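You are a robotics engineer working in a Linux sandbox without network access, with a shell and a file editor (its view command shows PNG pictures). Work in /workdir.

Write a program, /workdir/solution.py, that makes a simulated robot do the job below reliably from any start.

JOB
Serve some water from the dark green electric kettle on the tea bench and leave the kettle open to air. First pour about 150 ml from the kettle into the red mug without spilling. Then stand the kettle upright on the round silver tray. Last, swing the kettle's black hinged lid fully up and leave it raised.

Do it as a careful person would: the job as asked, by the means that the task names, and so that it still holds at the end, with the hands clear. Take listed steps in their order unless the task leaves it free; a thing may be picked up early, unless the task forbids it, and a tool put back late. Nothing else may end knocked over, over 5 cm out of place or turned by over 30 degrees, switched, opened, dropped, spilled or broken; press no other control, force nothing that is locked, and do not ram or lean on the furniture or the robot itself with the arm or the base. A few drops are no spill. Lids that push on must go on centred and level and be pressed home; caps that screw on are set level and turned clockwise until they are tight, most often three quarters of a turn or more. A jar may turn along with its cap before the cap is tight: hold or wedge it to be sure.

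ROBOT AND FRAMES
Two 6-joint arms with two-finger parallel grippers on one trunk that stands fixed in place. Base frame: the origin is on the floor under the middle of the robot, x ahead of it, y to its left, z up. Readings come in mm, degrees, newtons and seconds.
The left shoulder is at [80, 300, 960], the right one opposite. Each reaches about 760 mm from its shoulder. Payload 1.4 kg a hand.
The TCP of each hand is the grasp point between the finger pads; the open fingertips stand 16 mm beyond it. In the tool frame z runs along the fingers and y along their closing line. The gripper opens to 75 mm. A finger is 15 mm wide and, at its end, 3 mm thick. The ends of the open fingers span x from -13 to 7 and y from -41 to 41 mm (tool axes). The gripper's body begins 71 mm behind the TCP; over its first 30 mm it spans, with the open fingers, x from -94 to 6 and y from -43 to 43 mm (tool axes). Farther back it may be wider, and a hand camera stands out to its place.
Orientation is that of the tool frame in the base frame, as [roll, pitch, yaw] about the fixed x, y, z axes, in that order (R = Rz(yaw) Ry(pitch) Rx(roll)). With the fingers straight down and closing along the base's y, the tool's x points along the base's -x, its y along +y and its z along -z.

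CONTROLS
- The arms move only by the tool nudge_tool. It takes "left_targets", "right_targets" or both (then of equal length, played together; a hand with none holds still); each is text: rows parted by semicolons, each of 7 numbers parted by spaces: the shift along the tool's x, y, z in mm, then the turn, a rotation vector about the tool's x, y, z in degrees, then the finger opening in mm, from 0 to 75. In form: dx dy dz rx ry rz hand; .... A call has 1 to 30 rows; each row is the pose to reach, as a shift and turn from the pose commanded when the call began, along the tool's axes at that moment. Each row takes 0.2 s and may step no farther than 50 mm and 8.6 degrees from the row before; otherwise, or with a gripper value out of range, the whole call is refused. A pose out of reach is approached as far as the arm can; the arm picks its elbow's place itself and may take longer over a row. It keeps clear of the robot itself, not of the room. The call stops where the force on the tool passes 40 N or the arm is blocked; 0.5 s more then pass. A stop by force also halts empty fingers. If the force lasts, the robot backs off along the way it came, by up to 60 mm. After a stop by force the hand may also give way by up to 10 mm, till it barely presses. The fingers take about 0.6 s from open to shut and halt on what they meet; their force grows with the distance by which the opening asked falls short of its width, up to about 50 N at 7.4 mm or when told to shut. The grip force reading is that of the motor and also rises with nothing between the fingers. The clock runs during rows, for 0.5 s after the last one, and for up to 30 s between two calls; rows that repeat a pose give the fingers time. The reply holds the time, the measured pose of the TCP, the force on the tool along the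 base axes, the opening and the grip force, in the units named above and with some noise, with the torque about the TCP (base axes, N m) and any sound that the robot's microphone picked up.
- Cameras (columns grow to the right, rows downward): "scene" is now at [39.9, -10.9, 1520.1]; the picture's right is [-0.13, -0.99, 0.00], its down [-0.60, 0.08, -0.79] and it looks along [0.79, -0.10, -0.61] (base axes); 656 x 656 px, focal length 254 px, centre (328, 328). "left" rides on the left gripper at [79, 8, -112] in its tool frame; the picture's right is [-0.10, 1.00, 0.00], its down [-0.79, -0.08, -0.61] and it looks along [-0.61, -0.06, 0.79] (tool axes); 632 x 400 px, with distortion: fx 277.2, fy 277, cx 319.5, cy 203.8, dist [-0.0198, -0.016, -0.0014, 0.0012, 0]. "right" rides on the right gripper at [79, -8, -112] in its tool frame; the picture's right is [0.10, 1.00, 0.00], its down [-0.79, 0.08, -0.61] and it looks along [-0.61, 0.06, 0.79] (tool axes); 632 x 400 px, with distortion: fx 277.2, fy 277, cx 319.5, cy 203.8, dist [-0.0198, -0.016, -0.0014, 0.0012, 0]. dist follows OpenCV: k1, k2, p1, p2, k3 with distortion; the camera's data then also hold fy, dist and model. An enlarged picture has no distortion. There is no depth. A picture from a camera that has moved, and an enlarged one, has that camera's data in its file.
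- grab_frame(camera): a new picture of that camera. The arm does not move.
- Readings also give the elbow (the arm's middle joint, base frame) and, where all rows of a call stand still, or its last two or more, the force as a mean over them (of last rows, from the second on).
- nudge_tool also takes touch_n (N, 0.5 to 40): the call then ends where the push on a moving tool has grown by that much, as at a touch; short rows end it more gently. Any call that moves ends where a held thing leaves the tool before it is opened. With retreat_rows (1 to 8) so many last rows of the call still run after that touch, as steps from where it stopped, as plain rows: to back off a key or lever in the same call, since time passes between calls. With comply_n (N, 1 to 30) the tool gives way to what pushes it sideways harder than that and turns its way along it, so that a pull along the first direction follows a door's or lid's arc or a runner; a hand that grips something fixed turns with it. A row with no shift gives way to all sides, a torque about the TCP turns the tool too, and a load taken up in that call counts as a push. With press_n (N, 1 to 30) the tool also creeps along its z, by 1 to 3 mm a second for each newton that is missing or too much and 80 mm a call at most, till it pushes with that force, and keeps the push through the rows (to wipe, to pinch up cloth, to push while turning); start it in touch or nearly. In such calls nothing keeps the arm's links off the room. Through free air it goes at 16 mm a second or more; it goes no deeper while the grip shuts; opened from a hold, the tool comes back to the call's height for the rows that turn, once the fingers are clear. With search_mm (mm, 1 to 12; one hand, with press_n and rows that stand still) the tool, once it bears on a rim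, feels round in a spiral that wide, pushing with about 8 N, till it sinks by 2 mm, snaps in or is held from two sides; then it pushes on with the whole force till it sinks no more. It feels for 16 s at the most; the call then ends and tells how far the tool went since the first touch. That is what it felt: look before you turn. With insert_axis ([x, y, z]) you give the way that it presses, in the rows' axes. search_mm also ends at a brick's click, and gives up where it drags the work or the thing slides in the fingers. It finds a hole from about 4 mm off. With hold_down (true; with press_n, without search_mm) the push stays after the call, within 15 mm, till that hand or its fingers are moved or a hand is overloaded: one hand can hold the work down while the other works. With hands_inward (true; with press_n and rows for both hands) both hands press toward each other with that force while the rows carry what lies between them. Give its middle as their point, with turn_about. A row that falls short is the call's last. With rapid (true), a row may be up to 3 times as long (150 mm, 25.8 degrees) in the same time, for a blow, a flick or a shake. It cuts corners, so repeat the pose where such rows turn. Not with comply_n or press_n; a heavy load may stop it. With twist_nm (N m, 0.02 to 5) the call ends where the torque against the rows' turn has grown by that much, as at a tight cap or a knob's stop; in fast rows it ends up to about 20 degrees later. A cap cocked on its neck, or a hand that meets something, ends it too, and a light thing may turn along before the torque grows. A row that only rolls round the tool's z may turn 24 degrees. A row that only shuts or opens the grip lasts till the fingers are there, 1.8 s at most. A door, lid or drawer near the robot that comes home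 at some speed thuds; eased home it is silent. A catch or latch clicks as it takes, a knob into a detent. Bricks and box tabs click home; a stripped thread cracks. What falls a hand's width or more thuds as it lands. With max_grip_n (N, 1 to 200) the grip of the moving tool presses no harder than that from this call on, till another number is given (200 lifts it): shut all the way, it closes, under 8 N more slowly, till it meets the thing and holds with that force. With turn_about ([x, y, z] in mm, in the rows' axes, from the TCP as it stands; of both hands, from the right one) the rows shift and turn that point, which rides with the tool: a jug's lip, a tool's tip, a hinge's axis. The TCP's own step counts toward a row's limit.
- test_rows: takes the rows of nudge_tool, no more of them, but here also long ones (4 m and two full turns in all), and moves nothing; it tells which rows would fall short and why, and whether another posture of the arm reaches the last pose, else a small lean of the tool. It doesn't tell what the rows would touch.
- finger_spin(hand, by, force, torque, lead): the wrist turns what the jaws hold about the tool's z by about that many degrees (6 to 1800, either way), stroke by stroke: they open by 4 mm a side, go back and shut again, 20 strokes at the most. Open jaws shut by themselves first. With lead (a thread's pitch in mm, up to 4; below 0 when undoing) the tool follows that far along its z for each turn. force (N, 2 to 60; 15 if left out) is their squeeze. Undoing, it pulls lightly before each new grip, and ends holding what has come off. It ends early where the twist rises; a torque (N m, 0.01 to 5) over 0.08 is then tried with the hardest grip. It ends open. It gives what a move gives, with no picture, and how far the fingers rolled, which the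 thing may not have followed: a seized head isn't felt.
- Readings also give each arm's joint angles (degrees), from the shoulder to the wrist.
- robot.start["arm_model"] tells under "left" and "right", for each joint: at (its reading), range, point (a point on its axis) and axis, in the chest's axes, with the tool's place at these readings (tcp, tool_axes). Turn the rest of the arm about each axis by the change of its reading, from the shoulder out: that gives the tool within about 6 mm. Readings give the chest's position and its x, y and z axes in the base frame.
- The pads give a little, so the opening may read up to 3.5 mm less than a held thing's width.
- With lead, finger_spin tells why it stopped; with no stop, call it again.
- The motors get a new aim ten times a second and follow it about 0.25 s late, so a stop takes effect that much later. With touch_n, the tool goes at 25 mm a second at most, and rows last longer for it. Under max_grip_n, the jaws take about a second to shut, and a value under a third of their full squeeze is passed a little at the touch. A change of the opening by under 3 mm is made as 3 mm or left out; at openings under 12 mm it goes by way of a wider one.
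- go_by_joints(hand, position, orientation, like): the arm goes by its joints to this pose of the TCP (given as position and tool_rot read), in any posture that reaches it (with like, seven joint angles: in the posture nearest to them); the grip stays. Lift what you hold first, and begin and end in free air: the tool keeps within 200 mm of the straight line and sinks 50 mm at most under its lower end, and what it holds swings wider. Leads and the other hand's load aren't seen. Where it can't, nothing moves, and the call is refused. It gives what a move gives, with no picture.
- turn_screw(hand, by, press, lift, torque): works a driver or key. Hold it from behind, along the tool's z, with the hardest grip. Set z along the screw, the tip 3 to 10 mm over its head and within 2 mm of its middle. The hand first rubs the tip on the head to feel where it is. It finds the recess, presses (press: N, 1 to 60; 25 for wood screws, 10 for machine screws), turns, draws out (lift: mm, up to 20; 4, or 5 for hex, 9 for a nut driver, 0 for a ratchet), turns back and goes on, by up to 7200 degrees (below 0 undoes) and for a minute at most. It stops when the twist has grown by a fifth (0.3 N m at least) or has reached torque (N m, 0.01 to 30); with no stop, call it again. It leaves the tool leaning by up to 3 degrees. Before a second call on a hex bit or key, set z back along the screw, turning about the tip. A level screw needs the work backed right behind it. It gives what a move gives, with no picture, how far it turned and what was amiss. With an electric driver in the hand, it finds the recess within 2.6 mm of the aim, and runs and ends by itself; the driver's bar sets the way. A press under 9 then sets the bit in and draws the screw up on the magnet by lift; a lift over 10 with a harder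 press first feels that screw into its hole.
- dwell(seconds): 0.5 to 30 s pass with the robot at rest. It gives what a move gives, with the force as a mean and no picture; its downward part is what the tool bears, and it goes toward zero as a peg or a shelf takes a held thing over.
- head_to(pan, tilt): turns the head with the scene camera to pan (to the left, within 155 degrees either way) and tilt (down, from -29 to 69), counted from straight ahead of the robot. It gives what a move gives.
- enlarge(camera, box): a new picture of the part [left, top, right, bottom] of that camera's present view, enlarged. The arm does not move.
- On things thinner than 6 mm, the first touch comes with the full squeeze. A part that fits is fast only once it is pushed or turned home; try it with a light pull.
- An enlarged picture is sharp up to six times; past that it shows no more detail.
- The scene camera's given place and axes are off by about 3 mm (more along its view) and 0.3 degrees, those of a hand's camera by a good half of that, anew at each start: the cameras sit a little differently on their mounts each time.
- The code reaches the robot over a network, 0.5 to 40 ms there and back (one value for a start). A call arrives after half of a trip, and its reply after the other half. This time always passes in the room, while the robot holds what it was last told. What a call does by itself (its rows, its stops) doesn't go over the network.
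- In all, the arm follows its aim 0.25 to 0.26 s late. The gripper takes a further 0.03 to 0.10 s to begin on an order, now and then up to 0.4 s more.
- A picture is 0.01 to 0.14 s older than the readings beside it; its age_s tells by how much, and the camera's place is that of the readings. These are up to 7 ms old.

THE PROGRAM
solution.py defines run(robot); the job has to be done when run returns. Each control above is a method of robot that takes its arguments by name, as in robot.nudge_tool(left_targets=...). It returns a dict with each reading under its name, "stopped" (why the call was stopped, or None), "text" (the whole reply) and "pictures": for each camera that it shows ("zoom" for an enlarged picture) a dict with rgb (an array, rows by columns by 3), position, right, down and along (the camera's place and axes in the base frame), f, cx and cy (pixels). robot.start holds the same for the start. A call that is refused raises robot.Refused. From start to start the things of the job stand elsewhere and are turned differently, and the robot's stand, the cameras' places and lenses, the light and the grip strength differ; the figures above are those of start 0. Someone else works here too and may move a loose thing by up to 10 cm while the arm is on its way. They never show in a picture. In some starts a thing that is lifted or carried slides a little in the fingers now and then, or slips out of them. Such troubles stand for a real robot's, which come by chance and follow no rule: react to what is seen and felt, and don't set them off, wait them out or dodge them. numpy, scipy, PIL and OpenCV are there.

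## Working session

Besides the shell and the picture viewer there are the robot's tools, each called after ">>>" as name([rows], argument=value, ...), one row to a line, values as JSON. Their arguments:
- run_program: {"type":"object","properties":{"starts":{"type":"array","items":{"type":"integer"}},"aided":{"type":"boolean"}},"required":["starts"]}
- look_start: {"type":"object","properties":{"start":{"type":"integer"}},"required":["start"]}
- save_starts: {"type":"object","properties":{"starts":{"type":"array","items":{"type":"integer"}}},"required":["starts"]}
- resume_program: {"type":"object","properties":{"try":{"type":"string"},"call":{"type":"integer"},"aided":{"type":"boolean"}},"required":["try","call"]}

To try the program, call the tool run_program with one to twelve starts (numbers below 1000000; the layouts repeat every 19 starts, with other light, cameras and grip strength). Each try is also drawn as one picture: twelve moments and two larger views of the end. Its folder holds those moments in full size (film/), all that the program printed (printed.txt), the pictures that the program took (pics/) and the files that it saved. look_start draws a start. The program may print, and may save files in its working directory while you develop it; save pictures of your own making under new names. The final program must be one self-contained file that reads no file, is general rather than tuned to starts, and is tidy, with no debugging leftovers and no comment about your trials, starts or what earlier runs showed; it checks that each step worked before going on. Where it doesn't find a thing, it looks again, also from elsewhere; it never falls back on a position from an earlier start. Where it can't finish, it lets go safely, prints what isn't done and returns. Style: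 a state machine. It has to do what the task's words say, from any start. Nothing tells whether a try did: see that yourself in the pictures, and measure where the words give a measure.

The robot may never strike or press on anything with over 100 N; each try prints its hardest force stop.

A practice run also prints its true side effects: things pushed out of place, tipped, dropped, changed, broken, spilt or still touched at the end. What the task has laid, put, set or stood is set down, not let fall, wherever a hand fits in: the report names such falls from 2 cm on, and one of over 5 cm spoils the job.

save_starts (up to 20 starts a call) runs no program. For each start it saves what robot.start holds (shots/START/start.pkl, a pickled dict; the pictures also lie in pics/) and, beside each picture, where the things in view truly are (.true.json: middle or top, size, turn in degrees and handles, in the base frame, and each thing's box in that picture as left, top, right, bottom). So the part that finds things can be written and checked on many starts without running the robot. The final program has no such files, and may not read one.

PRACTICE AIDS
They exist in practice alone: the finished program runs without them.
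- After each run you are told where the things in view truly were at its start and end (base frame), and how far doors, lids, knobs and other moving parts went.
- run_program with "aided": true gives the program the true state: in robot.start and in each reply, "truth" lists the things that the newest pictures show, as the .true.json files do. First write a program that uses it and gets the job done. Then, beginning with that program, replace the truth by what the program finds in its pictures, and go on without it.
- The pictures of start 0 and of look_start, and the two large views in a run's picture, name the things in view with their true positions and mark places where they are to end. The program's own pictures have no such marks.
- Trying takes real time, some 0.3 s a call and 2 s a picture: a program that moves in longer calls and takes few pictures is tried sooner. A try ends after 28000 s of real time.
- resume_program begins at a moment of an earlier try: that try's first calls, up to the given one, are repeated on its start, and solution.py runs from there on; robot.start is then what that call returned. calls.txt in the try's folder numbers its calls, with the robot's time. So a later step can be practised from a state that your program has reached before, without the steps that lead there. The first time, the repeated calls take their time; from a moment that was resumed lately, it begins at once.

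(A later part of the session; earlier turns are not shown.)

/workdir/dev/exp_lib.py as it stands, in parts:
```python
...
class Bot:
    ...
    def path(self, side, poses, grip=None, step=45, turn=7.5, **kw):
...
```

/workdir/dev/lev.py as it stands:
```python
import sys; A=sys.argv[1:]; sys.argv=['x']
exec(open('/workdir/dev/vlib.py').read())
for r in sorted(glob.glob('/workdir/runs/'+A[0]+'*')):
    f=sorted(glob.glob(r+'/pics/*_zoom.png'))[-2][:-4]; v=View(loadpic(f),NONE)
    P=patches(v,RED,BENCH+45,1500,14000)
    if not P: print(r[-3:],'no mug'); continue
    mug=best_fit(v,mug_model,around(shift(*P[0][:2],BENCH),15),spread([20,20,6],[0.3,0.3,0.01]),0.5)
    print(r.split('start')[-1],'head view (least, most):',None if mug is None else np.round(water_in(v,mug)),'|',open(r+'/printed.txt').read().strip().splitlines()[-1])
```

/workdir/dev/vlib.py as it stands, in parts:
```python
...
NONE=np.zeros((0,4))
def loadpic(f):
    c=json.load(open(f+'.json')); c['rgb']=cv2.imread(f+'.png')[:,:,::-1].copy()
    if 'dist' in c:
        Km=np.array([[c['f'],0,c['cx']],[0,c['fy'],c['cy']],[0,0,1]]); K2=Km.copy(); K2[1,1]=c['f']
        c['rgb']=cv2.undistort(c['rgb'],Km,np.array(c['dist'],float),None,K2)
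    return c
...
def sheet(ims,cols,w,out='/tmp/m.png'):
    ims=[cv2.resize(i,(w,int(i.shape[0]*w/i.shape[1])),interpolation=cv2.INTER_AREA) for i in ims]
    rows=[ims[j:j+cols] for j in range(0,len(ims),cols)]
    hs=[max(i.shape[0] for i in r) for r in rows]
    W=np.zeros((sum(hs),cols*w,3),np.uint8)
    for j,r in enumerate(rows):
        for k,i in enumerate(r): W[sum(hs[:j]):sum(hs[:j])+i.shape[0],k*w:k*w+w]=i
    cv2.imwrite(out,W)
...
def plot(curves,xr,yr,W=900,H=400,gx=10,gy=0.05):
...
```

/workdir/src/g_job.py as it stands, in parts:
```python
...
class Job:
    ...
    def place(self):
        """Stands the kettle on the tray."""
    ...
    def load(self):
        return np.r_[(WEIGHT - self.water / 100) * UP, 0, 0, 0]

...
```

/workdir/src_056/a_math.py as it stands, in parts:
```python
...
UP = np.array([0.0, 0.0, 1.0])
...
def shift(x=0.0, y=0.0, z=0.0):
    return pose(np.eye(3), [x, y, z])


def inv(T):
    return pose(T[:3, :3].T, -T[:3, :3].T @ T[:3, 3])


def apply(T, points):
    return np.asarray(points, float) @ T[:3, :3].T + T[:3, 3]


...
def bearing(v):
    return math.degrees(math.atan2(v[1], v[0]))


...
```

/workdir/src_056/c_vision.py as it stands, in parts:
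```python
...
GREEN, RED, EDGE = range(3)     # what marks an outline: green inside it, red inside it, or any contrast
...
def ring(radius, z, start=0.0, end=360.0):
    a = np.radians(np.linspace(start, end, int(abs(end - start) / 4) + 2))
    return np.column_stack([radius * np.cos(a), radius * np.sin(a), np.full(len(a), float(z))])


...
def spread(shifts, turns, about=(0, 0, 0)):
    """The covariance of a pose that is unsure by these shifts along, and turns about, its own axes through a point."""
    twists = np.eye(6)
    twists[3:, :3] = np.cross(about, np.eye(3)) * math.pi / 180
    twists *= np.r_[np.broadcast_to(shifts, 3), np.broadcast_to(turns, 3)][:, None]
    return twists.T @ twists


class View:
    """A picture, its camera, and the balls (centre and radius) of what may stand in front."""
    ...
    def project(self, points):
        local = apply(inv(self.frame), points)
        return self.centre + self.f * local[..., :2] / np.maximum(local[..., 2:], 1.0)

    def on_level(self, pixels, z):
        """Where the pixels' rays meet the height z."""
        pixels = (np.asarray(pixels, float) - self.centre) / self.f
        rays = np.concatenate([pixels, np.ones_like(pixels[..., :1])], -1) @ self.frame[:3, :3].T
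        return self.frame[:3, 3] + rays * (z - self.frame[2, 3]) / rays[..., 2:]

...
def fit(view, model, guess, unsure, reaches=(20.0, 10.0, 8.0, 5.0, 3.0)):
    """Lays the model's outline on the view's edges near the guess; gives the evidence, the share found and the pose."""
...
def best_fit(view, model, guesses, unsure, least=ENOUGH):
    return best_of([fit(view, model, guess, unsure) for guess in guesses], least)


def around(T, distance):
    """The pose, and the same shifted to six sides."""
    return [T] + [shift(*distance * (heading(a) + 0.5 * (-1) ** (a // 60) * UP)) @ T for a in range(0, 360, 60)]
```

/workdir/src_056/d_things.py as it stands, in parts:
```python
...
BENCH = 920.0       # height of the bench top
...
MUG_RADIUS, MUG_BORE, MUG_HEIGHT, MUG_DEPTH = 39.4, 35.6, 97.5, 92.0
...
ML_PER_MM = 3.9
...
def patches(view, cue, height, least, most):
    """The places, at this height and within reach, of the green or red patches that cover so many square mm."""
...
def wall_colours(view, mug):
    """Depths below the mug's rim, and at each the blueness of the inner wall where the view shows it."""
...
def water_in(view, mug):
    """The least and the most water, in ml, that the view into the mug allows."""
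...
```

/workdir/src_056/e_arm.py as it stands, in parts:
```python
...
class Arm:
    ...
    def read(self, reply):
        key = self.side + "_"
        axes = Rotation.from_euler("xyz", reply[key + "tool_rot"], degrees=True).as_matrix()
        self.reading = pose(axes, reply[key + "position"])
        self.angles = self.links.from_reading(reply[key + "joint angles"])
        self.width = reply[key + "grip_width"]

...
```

>>> run_program(starts=[270,271,272,273,274,275,276,277,278], aided=false)

```text
start 270: the program ran to its end; ended at 392 s after 243 calls; force stops 0; side effects: none; picture: runs/057_start270/film.png
truly, at the start (base frame, mm): kettle middle [502.0, 183.0, 1018.0], turned 91.0 degrees; mug middle [565.0, -303.0, 969.0], turned -91.0 degrees; serving tray top [550.0, -60.0, 922.0], turned 0.0 degrees; kettle lid middle [501.0, 155.0, 1119.0], turned to -0.0 degrees (shut 0.0, open 82.0); kettle switch middle [598.0, 209.0, 942.0], turned to -0.0 degrees (shut 0.0, open 14.0); saucer middle [670.0, 280.0, 928.0], turned -115.0 degrees; spoons drawer middle [528.0, 121.0, 764.0], slid to 0.0 (shut 0.0, open 336.0); tokens drawer middle [528.0, -330.0, 764.0], slid to 0.0 (shut 0.0, open 336.0); tea glass middle [660.0, -380.0, 966.0], turned 150.0 degrees; serving tray middle [550.0, -60.0, 930.0], turned 0.0 degrees
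truly, at the end (base frame, mm): kettle middle [530.0, -94.0, 1022.0], turned -112.0 degrees; mug middle [565.0, -303.0, 969.0], turned -91.0 degrees; serving tray top [550.0, -60.0, 922.0], turned 0.0 degrees; kettle lid middle [523.0, -114.0, 1180.0], turned to 81.9 degrees (shut 0.0, open 82.0)
truly, parts that move: kettle lid turns from 0 (shut) to 82 (open) degrees: -0 at the start, -0 to 82 on the way, 81.9 at the end; kettle switch turns from 0 (shut) to 14 (open) degrees: -0 at the start, -0 to -0 on the way, 0 at the end; spoons drawer slides from 0 (shut) to 336 (open) mm: 0 at the start, 0 to 0 on the way, 0 at the end; tokens drawer slides from 0 (shut) to 336 (open) mm: 0 at the start, 0 to 0 on the way, 0 at the end; gas knob turns from 0 (shut) to 160 (open) degrees: 0 at the start, 0 to 0 on the way, 0 at the end; coffee plate dial turns from 0 (shut) to 160 (open) degrees: 0 at the start, 0 to 0 on the way, 0 at the end; mill crank turns from 0 (shut) to 360 (open) degrees: -0 at the start, -0 to -0 on the way, -0 at the end; sugar plunger slides from 0 (shut) to 12 (open) mm: -0 at the start, -0 to -0 on the way, -0 at the end
Done: about 145 ml poured.

start 271: the program ran to its end; ended at 271 s after 171 calls; force stops 0; side effects: none; picture: runs/057_start271/film.png
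truly, at the start (base frame, mm): kettle middle [457.0, 227.0, 1018.0], turned -163.0 degrees; mug middle [526.0, -318.0, 969.0], turned 71.0 degrees; serving tray top [494.0, -93.0, 922.0], turned 14.0 degrees; kettle lid middle [484.0, 234.0, 1119.0], turned to -0.0 degrees (shut 0.0, open 82.0); kettle switch middle [406.0, 312.0, 942.0], turned to -0.0 degrees (shut 0.0, open 14.0); saucer middle [670.0, 230.0, 928.0], turned -115.0 degrees; tokens drawer middle [528.0, -380.0, 764.0], slid to 0.0 (shut 0.0, open 336.0); spoons drawer middle [528.0, 71.0, 764.0], slid to 0.0 (shut 0.0, open 336.0); tea glass middle [660.0, -430.0, 966.0], turned 150.0 degrees; serving tray middle [494.0, -93.0, 930.0], turned 14.0 degrees
truly, at the end (base frame, mm): kettle middle [483.0, -117.0, 1022.0], turned -110.0 degrees; mug middle [526.0, -318.0, 969.0], turned 71.0 degrees; serving tray top [494.0, -93.0, 922.0], turned 14.0 degrees; kettle lid middle [476.0, -138.0, 1180.0], turned to 81.9 degrees (shut 0.0, open 82.0); kettle switch middle [384.0, -107.0, 946.0], turned to 0.0 degrees (shut 0.0, open 14.0)
truly, parts that move: kettle lid turns from 0 (shut) to 82 (open) degrees: -0 at the start, -0 to 82 on the way, 81.9 at the end; kettle switch turns from 0 (shut) to 14 (open) degrees: -0 at the start, -0 to -0 on the way, 0 at the end; tokens drawer slides from 0 (shut) to 336 (open) mm: 0 at the start, 0 to 0 on the way, 0 at the end; spoons drawer slides from 0 (shut) to 336 (open) mm: 0 at the start, 0 to 0 on the way, 0 at the end; gas knob turns from 0 (shut) to 160 (open) degrees: 0 at the start, 0 to 0 on the way, 0 at the end; coffee plate dial turns from 0 (shut) to 160 (open) degrees: 0 at the start, 0 to 0 on the way, 0 at the end; sugar plunger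 slides from 0 (shut) to 12 (open) mm: -0 at the start, -0 to -0 on the way, -0 at the end; coffee plunger slides from 0 (shut) to 12 (open) mm: -0 at the start, -0 to -0 on the way, -0 at the end
Done: about 165 ml poured.

start 272: the program ran to its end; ended at 316 s after 196 calls; force stops 0; side effects: none; picture: runs/057_start272/film.png
truly, at the start (base frame, mm): kettle middle [500.0, 199.0, 1018.0], turned -90.0 degrees; mug middle [473.0, -250.0, 969.0], turned 158.0 degrees; serving tray top [500.0, -10.0, 922.0], turned 0.0 degrees; kettle lid middle [501.0, 227.0, 1119.0], turned to -0.0 degrees (shut 0.0, open 82.0); kettle switch middle [403.0, 175.0, 942.0], turned to -0.0 degrees (shut 0.0, open 14.0); saucer middle [620.0, 330.0, 928.0], turned -115.0 degrees; spoons drawer middle [478.0, 171.0, 764.0], slid to 0.0 (shut 0.0, open 336.0); serving tray middle [500.0, -10.0, 930.0], turned 0.0 degrees; tea glass middle [610.0, -330.0, 966.0], turned 150.0 degrees; tokens drawer middle [478.0, -280.0, 764.0], slid to 0.0 (shut 0.0, open 336.0); coffee cup middle [731.0, 280.0, 948.0], turned -180.0 degrees
truly, at the end (base frame, mm): kettle middle [489.0, -43.0, 1022.0], turned -106.0 degrees; mug middle [473.0, -250.0, 969.0], turned 158.0 degrees; serving tray top [500.0, -10.0, 922.0], turned 0.0 degrees; kettle lid middle [484.0, -64.0, 1180.0], turned to 82.0 degrees (shut 0.0, open 82.0)
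truly, parts that move: kettle lid turns from 0 (shut) to 82 (open) degrees: -0 at the start, -0 to 82 on the way, 82 at the end; kettle switch turns from 0 (shut) to 14 (open) degrees: -0 at the start, -0 to -0 on the way, 0 at the end; spoons drawer slides from 0 (shut) to 336 (open) mm: 0 at the start, 0 to 0 on the way, 0 at the end; tokens drawer slides from 0 (shut) to 336 (open) mm: 0 at the start, 0 to 0 on the way, 0 at the end; coffee plate dial turns from 0 (shut) to 160 (open) degrees: 0 at the start, 0 to 0 on the way, 0 at the end; coffee plunger slides from 0 (shut) to 12 (open) mm: -0 at the start, -0 to -0 on the way, -0 at the end; sugar plunger slides from 0 (shut) to 12 (open) mm: -0 at the start, -0 to -0 on the way, -0 at the end; mill crank turns from 0 (shut) to 360 (open) degrees: -0 at the start, -0 to -0 on the way, -0 at the end
Done: about 146 ml poured.

start 273: the program ran to its end; ended at 266 s after 164 calls; force stops 0; side effects: none; picture: runs/057_start273/film.png
truly, at the start (base frame, mm): kettle middle [525.0, 274.0, 1018.0], turned -178.0 degrees; mug middle [599.0, -282.0, 969.0], turned 17.0 degrees; serving tray top [650.0, -60.0, 922.0], turned 0.0 degrees; kettle lid middle [553.0, 274.0, 1119.0], turned to -0.0 degrees (shut 0.0, open 82.0); kettle switch middle [497.0, 370.0, 942.0], turned to -0.0 degrees (shut 0.0, open 14.0); tokens drawer middle [628.0, -330.0, 764.0], slid to 0.0 (shut 0.0, open 336.0); spoons drawer middle [628.0, 121.0, 764.0], slid to 0.0 (shut 0.0, open 336.0); saucer middle [770.0, 280.0, 928.0], turned -115.0 degrees; serving tray middle [650.0, -60.0, 930.0], turned 0.0 degrees
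truly, at the end (base frame, mm): kettle middle [610.0, -85.0, 1022.0], turned -119.0 degrees; mug middle [599.0, -282.0, 969.0], turned 17.0 degrees; kettle lid middle [600.0, -104.0, 1180.0], turned to 81.8 degrees (shut 0.0, open 82.0)
truly, parts that move: kettle lid turns from 0 (shut) to 82 (open) degrees: -0 at the start, -0 to 82 on the way, 81.8 at the end; kettle switch turns from 0 (shut) to 14 (open) degrees: -0 at the start, -0 to -0 on the way, 0 at the end; tokens drawer slides from 0 (shut) to 336 (open) mm: 0 at the start, 0 to 0 on the way, 0 at the end; spoons drawer slides from 0 (shut) to 336 (open) mm: 0 at the start, 0 to 0 on the way, 0 at the end; sugar plunger slides from 0 (shut) to 12 (open) mm: -0 at the start, -0 to -0 on the way, -0 at the end; coffee plunger slides from 0 (shut) to 12 (open) mm: -0 at the start, -0 to -0 on the way, -0 at the end; tea plunger slides from 0 (shut) to 12 (open) mm: -0 at the start, -0 to -0 on the way, -0 at the end
Done: about 166 ml poured.

start 274: the program ran to its end; ended at 369 s after 222 calls; force stops 0; side effects: none; picture: runs/057_start274/film.png
truly, at the start (base frame, mm): kettle middle [438.0, 260.0, 1018.0], turned 166.0 degrees; mug middle [485.0, -309.0, 969.0], turned -87.0 degrees; serving tray top [488.0, -102.0, 922.0], turned -85.0 degrees; kettle lid middle [466.0, 253.0, 1119.0], turned to -0.0 degrees (shut 0.0, open 82.0); kettle switch middle [438.0, 360.0, 942.0], turned to -0.0 degrees (shut 0.0, open 14.0); saucer middle [670.0, 330.0, 928.0], turned -115.0 degrees; spoons drawer middle [528.0, 171.0, 764.0], slid to 0.0 (shut 0.0, open 336.0); tokens drawer middle [528.0, -280.0, 764.0], slid to 0.0 (shut 0.0, open 336.0)
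truly, at the end (base frame, mm): kettle middle [475.0, -123.0, 1022.0], turned -119.0 degrees; mug middle [485.0, -309.0, 969.0], turned -87.0 degrees; serving tray top [488.0, -102.0, 922.0], turned -85.0 degrees; kettle lid middle [465.0, -142.0, 1180.0], turned to 82.0 degrees (shut 0.0, open 82.0)
truly, parts that move: kettle lid turns from 0 (shut) to 82 (open) degrees: -0 at the start, -0 to 82 on the way, 82 at the end; kettle switch turns from 0 (shut) to 14 (open) degrees: -0 at the start, -0 to -0 on the way, 0 at the end; spoons drawer slides from 0 (shut) to 336 (open) mm: 0 at the start, 0 to 0 on the way, 0 at the end; tokens drawer slides from 0 (shut) to 336 (open) mm: 0 at the start, 0 to 0 on the way, 0 at the end; sugar plunger slides from 0 (shut) to 12 (open) mm: -0 at the start, -0 to -0 on the way, -0 at the end; tea plunger slides from 0 (shut) to 12 (open) mm: -0 at the start, -0 to -0 on the way, -0 at the end
Done: about 141 ml poured.

start 275: the program ran to its end; ended at 416 s after 254 calls; force stops 0; side effects: none; picture: runs/057_start275/film.png
truly, at the start (base frame, mm): kettle middle [443.0, 250.0, 1018.0], turned 92.0 degrees; mug middle [485.0, -245.0, 969.0], turned 179.0 degrees; serving tray top [438.0, -21.0, 922.0], turned 100.0 degrees; kettle lid middle [443.0, 222.0, 1119.0], turned to -0.0 degrees (shut 0.0, open 82.0); kettle switch middle [539.0, 277.0, 942.0], turned to -0.0 degrees (shut 0.0, open 14.0); saucer middle [670.0, 280.0, 928.0], turned -115.0 degrees; tokens drawer middle [528.0, -330.0, 764.0], slid to 0.0 (shut 0.0, open 336.0); serving tray middle [438.0, -21.0, 930.0], turned 100.0 degrees; spoons drawer middle [528.0, 121.0, 764.0], slid to 0.0 (shut 0.0, open 336.0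); tea glass middle [660.0, -380.0, 966.0], turned 150.0 degrees
truly, at the end (base frame, mm): kettle middle [436.0, -53.0, 1022.0], turned -98.0 degrees; mug middle [485.0, -245.0, 969.0], turned 178.0 degrees; serving tray top [438.0, -21.0, 922.0], turned 100.0 degrees; kettle lid middle [433.0, -74.0, 1180.0], turned to 81.9 degrees (shut 0.0, open 82.0)
truly, parts that move: kettle lid turns from 0 (shut) to 82 (open) degrees: -0 at the start, -0 to 82 on the way, 81.9 at the end; kettle switch turns from 0 (shut) to 14 (open) degrees: -0 at the start, -0 to -0 on the way, 0 at the end; tokens drawer slides from 0 (shut) to 336 (open) mm: 0 at the start, 0 to 0 on the way, 0 at the end; spoons drawer slides from 0 (shut) to 336 (open) mm: 0 at the start, 0 to 0 on the way, 0 at the end; gas knob turns from 0 (shut) to 160 (open) degrees: 0 at the start, 0 to 0 on the way, 0 at the end; coffee plate dial turns from 0 (shut) to 160 (open) degrees: 0 at the start, 0 to 0 on the way, 0 at the end
Done: about 153 ml poured.

start 276: the program ran to its end; ended at 273 s after 167 calls; force stops 0; side effects: none; picture: runs/057_start276/film.png
truly, at the start (base frame, mm): kettle middle [502.0, 139.0, 1018.0], turned -174.0 degrees; mug middle [530.0, -331.0, 969.0], turned 140.0 degrees; serving tray top [600.0, -110.0, 922.0], turned 0.0 degrees; kettle lid middle [530.0, 141.0, 1119.0], turned to -0.0 degrees (shut 0.0, open 82.0); kettle switch middle [469.0, 233.0, 942.0], turned to -0.0 degrees (shut 0.0, open 14.0); tokens drawer middle [578.0, -380.0, 764.0], slid to 0.0 (shut 0.0, open 336.0); serving tray middle [600.0, -110.0, 930.0], turned 0.0 degrees; spoons drawer middle [578.0, 71.0, 764.0], slid to 0.0 (shut 0.0, open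 336.0); saucer middle [720.0, 230.0, 928.0], turned -115.0 degrees; tea glass middle [710.0, -430.0, 966.0], turned 150.0 degrees
truly, at the end (base frame, mm): kettle middle [575.0, -123.0, 1022.0], turned -119.0 degrees; mug middle [530.0, -331.0, 969.0], turned 140.0 degrees; kettle lid middle [565.0, -143.0, 1180.0], turned to 81.9 degrees (shut 0.0, open 82.0)
truly, parts that move: kettle lid turns from 0 (shut) to 82 (open) degrees: -0 at the start, -0 to 82 on the way, 81.9 at the end; kettle switch turns from 0 (shut) to 14 (open) degrees: -0 at the start, -0 to -0 on the way, 0 at the end; tokens drawer slides from 0 (shut) to 336 (open) mm: 0 at the start, 0 to 0 on the way, 0 at the end; spoons drawer slides from 0 (shut) to 336 (open) mm: 0 at the start, 0 to 0 on the way, 0 at the end; sugar plunger slides from 0 (shut) to 12 (open) mm: -0 at the start, -0 to -0 on the way, -0 at the end; coffee plunger slides from 0 (shut) to 12 (open) mm: -0 at the start, -0 to -0 on the way, -0 at the end; tea plunger slides from 0 (shut) to 12 (open) mm: -0 at the start, -0 to -0 on the way, -0 at the end
Done: about 158 ml poured.

start 277: the program ran to its end; ended at 300 s after 179 calls; force stops 0; side effects: none; picture: runs/057_start277/film.png
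truly, at the start (base frame, mm): kettle middle [550.0, 99.0, 1018.0], turned -90.0 degrees; mug middle [529.0, -373.0, 969.0], turned 49.0 degrees; serving tray top [550.0, -110.0, 922.0], turned 0.0 degrees; kettle lid middle [551.0, 127.0, 1119.0], turned to -0.0 degrees (shut 0.0, open 82.0); kettle switch middle [453.0, 75.0, 942.0], turned to -0.0 degrees (shut 0.0, open 14.0); saucer middle [670.0, 230.0, 928.0], turned -115.0 degrees; tokens drawer middle [528.0, -380.0, 764.0], slid to 0.0 (shut 0.0, open 336.0); spoons drawer middle [528.0, 71.0, 764.0], slid to 0.0 (shut 0.0, open 336.0); tea glass middle [660.0, -430.0, 966.0], turned 150.0 degrees
truly, at the end (base frame, mm): kettle middle [534.0, -139.0, 1022.0], turned -125.0 degrees; mug middle [529.0, -373.0, 969.0], turned 49.0 degrees; serving tray top [550.0, -110.0, 922.0], turned 0.0 degrees; kettle lid middle [522.0, -157.0, 1180.0], turned to 81.8 degrees (shut 0.0, open 82.0)
truly, parts that move: kettle lid turns from 0 (shut) to 82 (open) degrees: -0 at the start, -0 to 82 on the way, 81.8 at the end; kettle switch turns from 0 (shut) to 14 (open) degrees: -0 at the start, -0 to -0 on the way, 0 at the end; tokens drawer slides from 0 (shut) to 336 (open) mm: 0 at the start, 0 to 0 on the way, 0 at the end; spoons drawer slides from 0 (shut) to 336 (open) mm: 0 at the start, 0 to 0 on the way, 0 at the end; coffee plate dial turns from 0 (shut) to 160 (open) degrees: 0 at the start, 0 to 0 on the way, 0 at the end; coffee plunger slides from 0 (shut) to 12 (open) mm: -0 at the start, -0 to -0 on the way, -0 at the end; sugar plunger slides from 0 (shut) to 12 (open) mm: -0 at the start, -0 to -0 on the way, -0 at the end; tea plunger slides from 0 (shut) to 12 (open) mm: -0 at the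 start, -0 to -0 on the way, -0 at the end
Done: about 141 ml poured.

start 278: the program ran to its end; ended at 360 s after 217 calls; force stops 0; side effects: none; picture: runs/057_start278/film.png
truly, at the start (base frame, mm): kettle middle [568.0, 186.0, 1018.0], turned 176.0 degrees; mug middle [605.0, -427.0, 969.0], turned -124.0 degrees; serving tray top [610.0, -148.0, 922.0], turned 178.0 degrees; kettle lid middle [596.0, 184.0, 1119.0], turned to -0.0 degrees (shut 0.0, open 82.0); kettle switch middle [550.0, 284.0, 942.0], turned to -0.0 degrees (shut 0.0, open 14.0); serving tray middle [610.0, -148.0, 930.0], turned 178.0 degrees; tokens drawer middle [628.0, -430.0, 764.0], slid to 0.0 (shut 0.0, open 336.0); spoons drawer middle [628.0, 21.0, 764.0], slid to 0.0 (shut 0.0, open 336.0)
truly, at the end (base frame, mm): kettle middle [578.0, -157.0, 1022.0], turned -127.0 degrees; mug middle [605.0, -427.0, 969.0], turned -124.0 degrees; kettle lid middle [566.0, -175.0, 1180.0], turned to 81.7 degrees (shut 0.0, open 82.0)
truly, parts that move: kettle lid turns from 0 (shut) to 82 (open) degrees: -0 at the start, -0 to 82 on the way, 81.7 at the end; kettle switch turns from 0 (shut) to 14 (open) degrees: -0 at the start, -0 to -0 on the way, 0 at the end; tokens drawer slides from 0 (shut) to 336 (open) mm: 0 at the start, 0 to 0 on the way, 0 at the end; spoons drawer slides from 0 (shut) to 336 (open) mm: 0 at the start, 0 to 0 on the way, 0 at the end; gas knob turns from 0 (shut) to 160 (open) degrees: 0 at the start, 0 to 0 on the way, 0 at the end; coffee plate dial turns from 0 (shut) to 160 (open) degrees: 0 at the start, 0 to 0 on the way, 0 at the end; sugar plunger slides from 0 (shut) to 12 (open) mm: -0 at the start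, -0 to -0 on the way, -0 at the end; coffee plunger slides from 0 (shut) to 12 (open) mm: -0 at the start, -0 to -0 on the way, -0 at the end
Trouble in take: the kettle is not where it was
Done: about 150 ml poured.
```

```bash
cd /workdir && python3 dev/lev.py 057; cat > dev/mugs.py <<'EOF'
import sys; A=sys.argv[1:]; sys.argv=['x']
exec(open('/workdir/dev/vlib.py').read())
ims=[]
for a in A:
  for r in sorted(glob.glob('/workdir/runs/'+a+'*')):
    f=sorted(glob.glob(r+'/pics/*_zoom.png'))[-2][:-4]; p=loadpic(f); v=View(p,NONE)
    P=patches(v,RED,BENCH+45,1500,14000)
    mug=best_fit(v,mug_model,around(shift(*P[0][:2],BENCH),15),spread([20,20,6],[0.3,0.3,0.01]),0.5)
    c=v.project(apply(mug,MUG_HEIGHT*UP*0.8)); s=3; h=int(62*v.f/np.linalg.norm(mug[:3,3]-v.frame[:3,3]))
    x0,y0=int(c[0]-h),int(c[1]-h)
    im=cv2.resize((255*(p['rgb']/255.)**0.7).astype(np.uint8)[y0:y0+2*h,x0:x0+2*h,::-1],(380,380),interpolation=cv2.INTER_CUBIC); s=380/(2*h)
    eye=apply(inv(mug),v.frame[:3,3]); z=MUG_HEIGHT-MUG_DEPTH+150/ML_PER_MM
    for u,w in v.project(apply(mug,ring(MUG_BORE,z,bearing(eye)+140,bearing(eye)+220)))[::4]:
        cv2.circle(im,(int((u-x0+.5)*s),int((w-y0+.5)*s)),1,(0,255,255),-1)
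    cv2.putText(im,'%s %s'%(r[-3:],np.round(water_in(v,mug))),(5,20),0,.6,(255,255,0),2)
    ims.append(im)
sheet(ims,5,380)
EOF
python3 dev/mugs.py 056 057
```

```text
270 head view (least, most): [152. 152.] | Done: about 145 ml poured.
271 head view (least, most): [  0. 136.] | Done: about 165 ml poured.
272 head view (least, most): [149. 149.] | Done: about 146 ml poured.
273 head view (least, most): [  0. 144.] | Done: about 166 ml poured.
274 head view (least, most): [145. 145.] | Done: about 141 ml poured.
275 head view (least, most): [162. 162.] | Done: about 153 ml poured.
276 head view (least, most): [  0. 140.] | Done: about 158 ml poured.
277 head view (least, most): [148. 148.] | Done: about 141 ml poured.
278 head view (least, most): [  0. 176.] | Done: about 150 ml poured.
```

View /tmp/m.png

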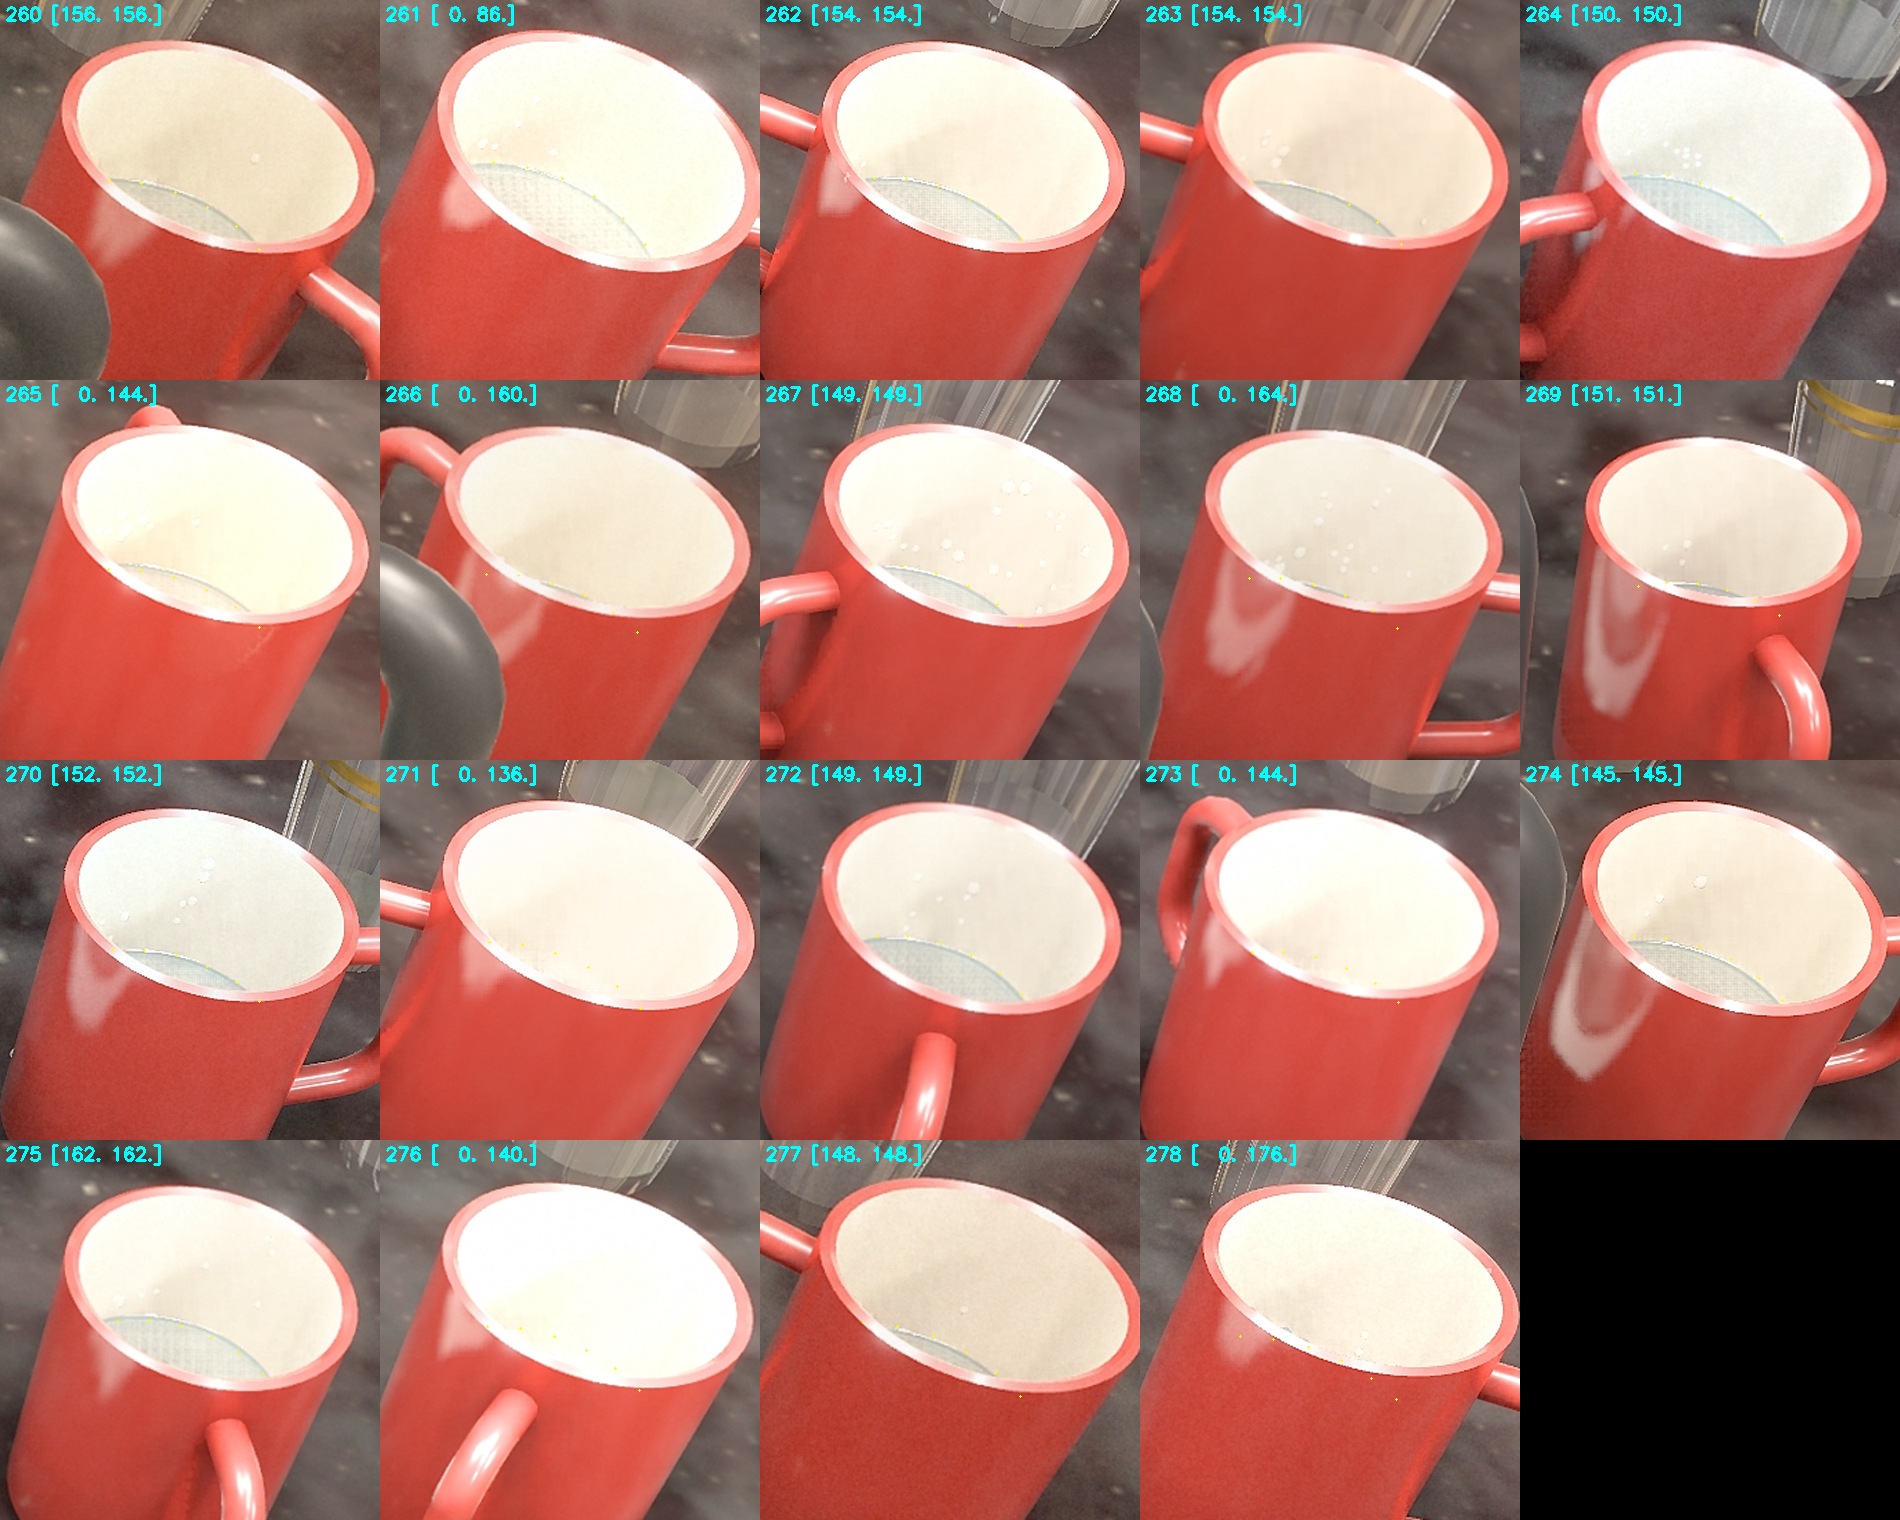

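```bash
cd /workdir && for s in 271 273 276; do echo == $s; grep -n "enlarge\|dwell" runs/057_start$s/calls.txt | cut -c1-110 | sed -n 8,40p; done; ls runs/057_start271/pics | head -80
```

```text
== 271
31:31 49.4 s enlarge
35:35 56.9 s enlarge
39:39 61.0 s enlarge
50:50 79.5 s enlarge
52:52 80.2 s enlarge
58:58 93.6 s enlarge
59:59 94.0 s enlarge
60:60 94.1 s enlarge
63:63 97.3 s enlarge
65:65 101.1 s enlarge
67:67 106.9 s dwell
68:68 107.0 s enlarge
70:70 112.6 s dwell
71:71 112.6 s enlarge
73:73 118.3 s dwell
74:74 118.4 s enlarge
78:78 127.8 s enlarge
81:81 135.5 s enlarge
83:83 136.2 s enlarge
94:94 155.8 s enlarge
95:95 157.2 s enlarge
96:96 157.7 s enlarge
101:101 164.9 s enlarge
104:104 169.7 s enlarge
108:108 172.4 s enlarge
116:116 181.9 s enlarge
119:119 185.4 s enlarge
142:142 223.7 s enlarge
143:143 226.7 s enlarge
144:144 227.1 s enlarge
149:149 234.4 s enlarge
154:154 240.4 s enlarge
169:169 267.3 s enlarge
== 273
32:32 49.3 s enlarge
33:33 49.8 s enlarge
37:37 57.2 s enlarge
40:40 60.5 s enlarge
50:50 78.5 s enlarge
52:52 79.2 s enlarge
57:57 90.6 s enlarge
58:58 91.0 s enlarge
59:59 91.1 s enlarge
62:62 94.4 s enlarge
64:64 98.2 s enlarge
66:66 103.8 s dwell
67:67 103.8 s enlarge
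69:69 109.3 s dwell
70:70 109.3 s enlarge
72:72 114.9 s dwell
73:73 114.9 s enlarge
75:75 120.5 s dwell
76:76 120.5 s enlarge
80:80 130.1 s enlarge
82:82 136.0 s enlarge
84:84 136.7 s enlarge
95:95 158.1 s enlarge
96:96 159.5 s enlarge
97:97 159.9 s enlarge
101:101 165.9 s enlarge
104:104 170.5 s enlarge
111:111 179.5 s enlarge
114:114 183.0 s enlarge
135:135 221.4 s enlarge
136:136 223.9 s enlarge
137:137 224.4 s enlarge
140:140 229.6 s enlarge
== 276
29:29 48.6 s enlarge
34:34 56.2 s enlarge
37:37 59.7 s enlarge
48:48 78.5 s enlarge
50:50 79.2 s enlarge
55:55 91.8 s enlarge
56:56 92.2 s enlarge
57:57 92.3 s enlarge
61:61 96.5 s enlarge
63:63 100.3 s enlarge
65:65 106.1 s dwell
66:66 106.1 s enlarge
68:68 111.6 s dwell
69:69 111.6 s enlarge
71:71 117.2 s dwell
72:72 117.2 s enlarge
74:74 122.8 s dwell
75:75 122.8 s enlarge
79:79 132.8 s enlarge
82:82 139.7 s enlarge
84:84 140.4 s enlarge
95:95 161.4 s enlarge
96:96 162.8 s enlarge
97:97 163.2 s enlarge
100:100 168.7 s enlarge
102:102 172.4 s enlarge
107:107 175.9 s enlarge
113:113 184.6 s enlarge
117:117 188.8 s enlarge
140:140 228.7 s enlarge
141:141 231.6 s enlarge
142:142 232.1 s enlarge
145:145 237.7 s enlarge
000_left.json
000_left.png
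000_right.json
000_right.png
000_scene.json
000_scene.png
005_scene.json
005_scene.png
006_zoom.json
006_zoom.png
007_zoom.json
007_zoom.png
008_zoom.json
008_zoom.png
015_zoom.json
015_zoom.png
019_zoom.json
019_zoom.png
035_scene.json
035_scene.png
036_zoom.json
036_zoom.png
037_zoom.json
037_zoom.png
038_zoom.json
038_zoom.png
043_zoom.json
043_zoom.png
048_zoom.json
048_zoom.png
062_zoom.json
062_zoom.png
063_scene.json
063_scene.png
064_zoom.json
064_zoom.png
071_scene.json
071_scene.png
072_zoom.json
072_zoom.png
073_zoom.json
073_zoom.png
074_zoom.json
074_zoom.png
077_zoom.json
077_zoom.png
080_zoom.json
080_zoom.png
084_zoom.json
084_zoom.png
088_zoom.json
088_zoom.png
091_zoom.json
091_zoom.png
095_scene.json
095_scene.png
096_zoom.json
096_zoom.png
100_zoom.json
100_zoom.png
101_scene.json
101_scene.png
102_zoom.json
102_zoom.png
114_scene.json
114_scene.png
115_zoom.json
115_zoom.png
116_zoom.json
116_zoom.png
117_zoom.json
117_zoom.png
123_zoom.json
123_zoom.png
126_zoom.json
126_zoom.png
130_zoom.json
130_zoom.png
139_zoom.json
139_zoom.png
```

```bash
cd /workdir && cat > dev/pourset.py <<'EOF'
"""Collects the left camera's pouring pictures of all runs, with the mug's pose fitted in each."""
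import sys; A=sys.argv[1:]; sys.argv=['x']
exec(open('/workdir/dev/vlib.py').read())
from multiprocessing import Pool
def one(r):
    out=[]
    fs=sorted(glob.glob(r+'/pics/*_zoom.json'))
    for f in fs:
        c=json.load(open(f))
        p=np.array(c['position']); a=np.array(c['along'])
        if p[2]>1450 or a[2]>-0.45: continue
        pic=loadpic(f[:-5]); v=View(pic,NONE)
        m=(v.cues[...,RED]>0.6)
        if m.mean()<0.01: continue
        n,lab,st,mid=cv2.connectedComponentsWithStats(m.astype(np.uint8))
        i=1+st[1:,4].argmax(); place=v.on_level(mid[i],BENCH+55)
        if np.linalg.norm(place-p)>420: continue
        G=around(shift(*place[:2],BENCH),25)
        if out: G=[out[-1]['mug']]+G[:3]
        ev,share,T=max((fit(v,mug_model,g,spread(20,[3,3,0.01],MUG_HEIGHT*UP)) for g in G),key=lambda x:x[0])
        if share<0.6: continue
        out.append(dict(f=f[:-5],mug=T,share=share))
    return r.split('/')[-1],out
runs=[r for a in A for r in sorted(glob.glob('/workdir/runs/'+a+'*'))]
old=pickle.load(open('/workdir/dev/pourset.pkl','rb')) if os.path.exists('/workdir/dev/pourset.pkl') else {}
cv2.setNumThreads(1)
with Pool(os.cpu_count()) as P: old.update(P.map(one,runs,1))
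pickle.dump(old,open('/workdir/dev/pourset.pkl','wb'))
print({k:len(v) for k,v in old.items()})
EOF
nproc; time OMP_NUM_THREADS=1 OPENBLAS_NUM_THREADS=1 python3 dev/pourset.py 056 057
```

```text
2
{'056_start260': 0, '056_start261': 0, '056_start262': 0, '056_start263': 0, '056_start264': 0, '056_start265': 0, '056_start266': 0, '056_start267': 0, '056_start268': 0, '056_start269': 0, '057_start270': 0, '057_start271': 0, '057_start272': 0, '057_start273': 0, '057_start274': 0, '057_start275': 0, '057_start276': 0, '057_start277': 0, '057_start278': 0}
real	0m1.426s
user	0m0.690s
sys	0m0.177s
```

```bash
cd /workdir && for n in 072 073 074 077 088 091; do cat runs/057_start271/pics/${n}_zoom.json; echo; done; python3 - <<'EOF'
import cv2,numpy as np
ims=[]
for n in '072 074 077 080 084 088 091'.split():
    i=cv2.imread('/workdir/runs/057_start271/pics/%s_zoom.png'%n); print(i.shape)
    ims.append(cv2.resize(i,(480,480)))
ims.append(ims[0]*0)
cv2.imwrite('/tmp/m.png',np.vstack([np.hstack(ims[:4]),np.hstack(ims[4:])]))
EOF
```

```text
{"position": [35.4, -0.1, 1508.9], "right": [0.0009, -1.0, -0.0001], "down": [-0.7084, -0.0005, -0.7059], "along": [0.7059, 0.0007, -0.7084], "f": 1824.9, "cx": -480.3, "cy": 222.6, "age_s": 0.131}
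{"position": [542.0, -17.2, 1374.8], "right": [-0.4754, -0.0591, 0.8777], "down": [-0.8169, 0.4002, -0.4154], "along": [-0.3266, -0.9146, -0.2385], "f": 224.7, "cx": 328.2, "cy": 200.4, "age_s": 0.131}
{"position": [542.0, -17.2, 1374.8], "right": [-0.4754, -0.0591, 0.8777], "down": [-0.8169, 0.4002, -0.4154], "along": [-0.3266, -0.9145, -0.2385], "f": 462.0, "cx": 762.8, "cy": 77.6, "age_s": 0.137}
{"position": [547.2, -12.6, 1370.6], "right": [-0.4587, -0.0781, 0.8851], "down": [-0.8287, 0.3972, -0.3944], "along": [-0.3208, -0.9144, -0.2469], "f": 462.6, "cx": 590.3, "cy": 140.3, "age_s": 0.121}
{"position": [547.6, -11.9, 1370.5], "right": [-0.4591, -0.0787, 0.8849], "down": [-0.829, 0.3962, -0.3948], "along": [-0.3195, -0.9148, -0.2471], "f": 449.6, "cx": 607.5, "cy": 142.5, "age_s": 0.114}
{"position": [547.7, -11.8, 1370.5], "right": [-0.4591, -0.0788, 0.8849], "down": [-0.8291, 0.3959, -0.3949], "along": [-0.3192, -0.9149, -0.2471], "f": 450.9, "cx": 612.0, "cy": 141.4, "age_s": 0.135}
(656, 656, 3)
(396, 632, 3)
(396, 632, 3)
(396, 632, 3)
(396, 632, 3)
(396, 632, 3)
(396, 632, 3)
```

View /tmp/m.png

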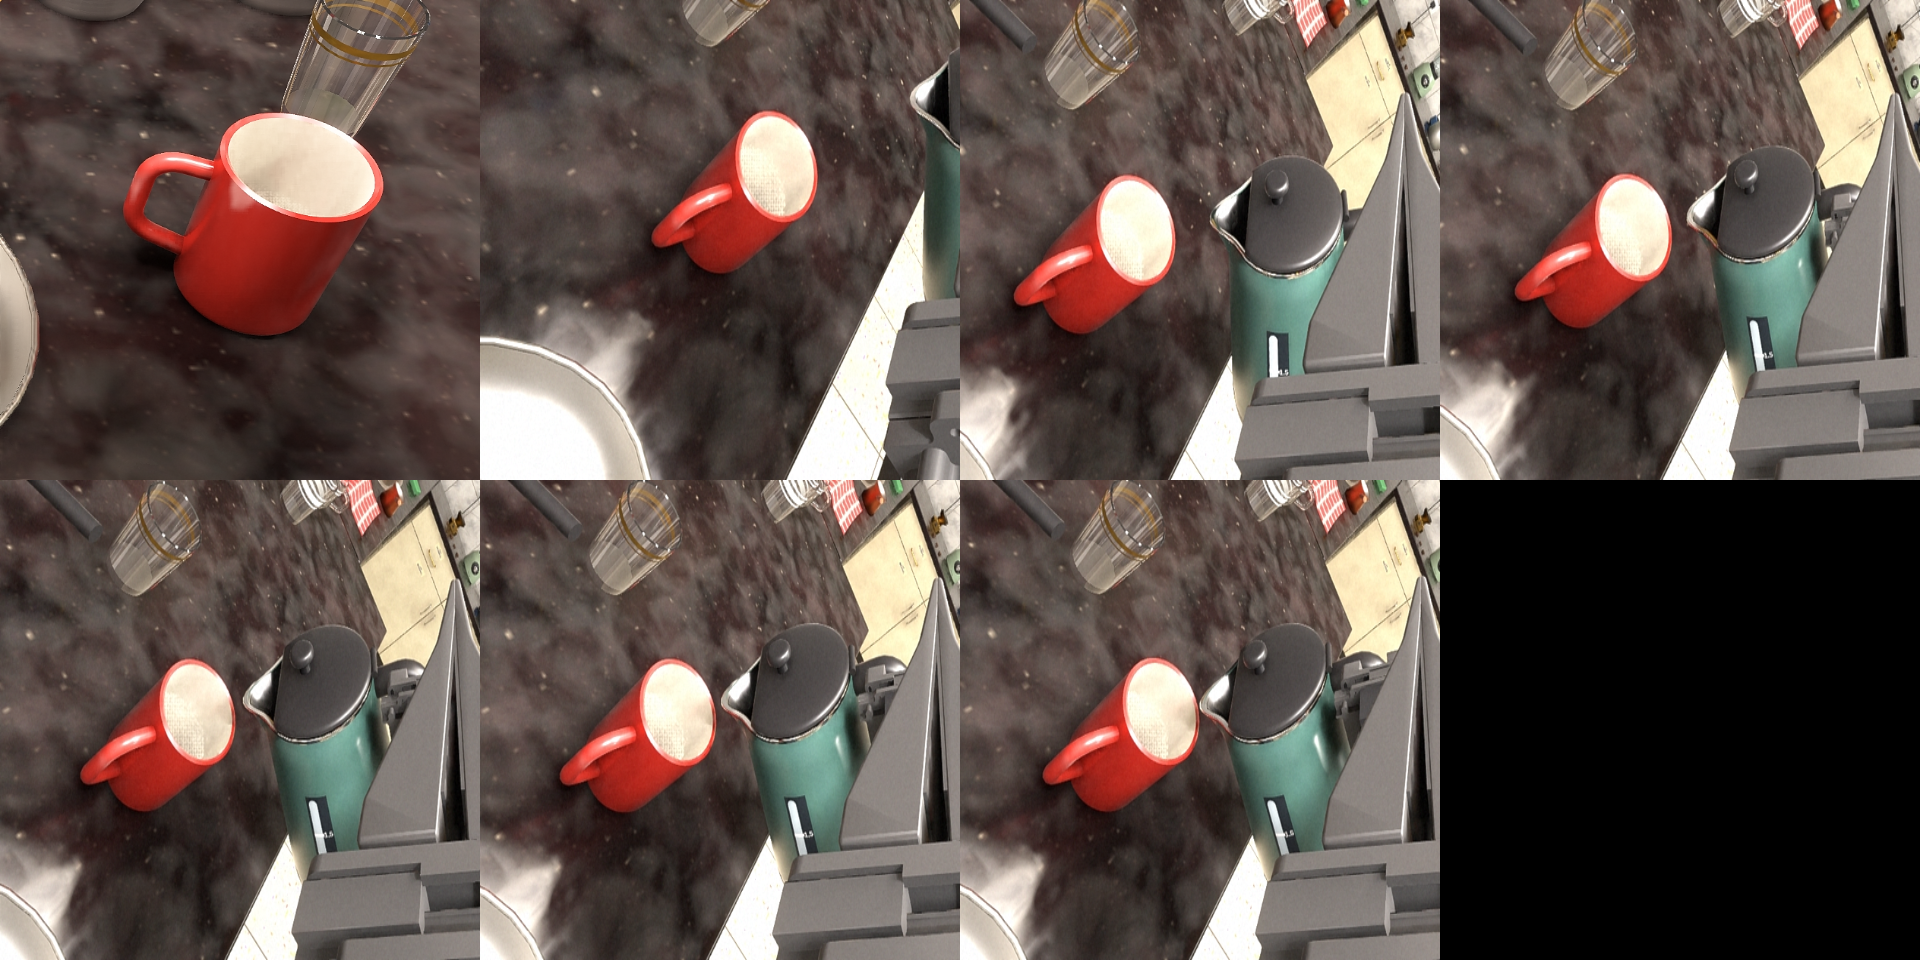

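```bash
cd /workdir && sed -i 's/if p\[2\]>1450 or a\[2\]>-0.45: continue/if p[2]>1450 or p[2]<1150 or c["f"]<330: continue/; s/>420: continue/>620: continue/' dev/pourset.py && time OMP_NUM_THREADS=1 OPENBLAS_NUM_THREADS=1 python3 dev/pourset.py 056 057; cat > dev/prof.py <<'EOF'
import sys; A=sys.argv[1:]; sys.argv=['x']
exec(open('/workdir/dev/vlib.py').read())
S=pickle.load(open('/workdir/dev/pourset.pkl','rb'))
ims=[]
for a in A:
    r=[k for k in S if k.endswith(a)][0]
    cur=[];W=[]
    for d in S[r]:
        p=loadpic(d['f']); v=View(p,NONE); dep,b=wall_colours(v,d['mug']); cur.append((dep,b)); W.append(np.round(water_in(v,d['mug'])).astype(int).tolist())
    print(r,W)
    c=v.project(apply(d['mug'],MUG_HEIGHT*UP)); h=55
    crop=cv2.getRectSubPix(p['rgb'][:,:,::-1].copy(),(2*h,2*h),tuple(map(float,c)))
    im=np.hstack([plot(cur,(0,90),(-0.35,0.1),W=600,H=400),cv2.resize(crop,(400,400),interpolation=cv2.INTER_CUBIC)])
    cv2.putText(im,r,(40,20),0,.6,(0,0,0),2); ims.append(im)
sheet(ims,2,1000)
EOF
python3 dev/prof.py 271 273 276 261 265 270
```

```text
{'056_start260': 20, '056_start261': 25, '056_start262': 20, '056_start263': 22, '056_start264': 21, '056_start265': 24, '056_start266': 22, '056_start267': 19, '056_start268': 25, '056_start269': 22, '057_start270': 22, '057_start271': 6, '057_start272': 20, '057_start273': 7, '057_start274': 20, '057_start275': 20, '057_start276': 7, '057_start277': 19, '057_start278': 20}
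057_start271 [[0, 20], [0, 20], [0, 20], [0, 20], [0, 20], [166, 166]]
057_start273 [[0, 20], [0, 20], [0, 20], [0, 20], [0, 20], [0, 20], [166, 166]]
057_start276 [[0, 35], [0, 20], [0, 20], [0, 20], [0, 35], [0, 35], [159, 159]]
056_start261 [[0, 20], [0, 20], [0, 20], [0, 20], [0, 20], [0, 20], [0, 20], [0, 20], [0, 20], [0, 20], [0, 20], [0, 20], [0, 20], [0, 20], [0, 20], [0, 20], [0, 20], [0, 20], [0, 20], [0, 20], [42, 42], [84, 84], [122, 122], [138, 138], [150, 150]]
056_start265 [[0, 20], [0, 20], [0, 20], [0, 20], [0, 20], [0, 20], [0, 20], [0, 20], [0, 20], [0, 20], [0, 20], [0, 20], [0, 20], [0, 20], [0, 20], [0, 20], [0, 20], [0, 20], [0, 20], [40, 40], [87, 87], [123, 123], [139, 139], [158, 158]]
057_start270 [[0, 20], [0, 20], [0, 20], [0, 20], [0, 20], [0, 20], [0, 20], [0, 20], [0, 20], [0, 20], [0, 20], [0, 20], [0, 20], [0, 20], [0, 20], [0, 20], [0, 20], [42, 42], [81, 81], [114, 114], [131, 131], [146, 146]]
real	0m38.497s
user	1m11.946s
sys	0m0.652s
```

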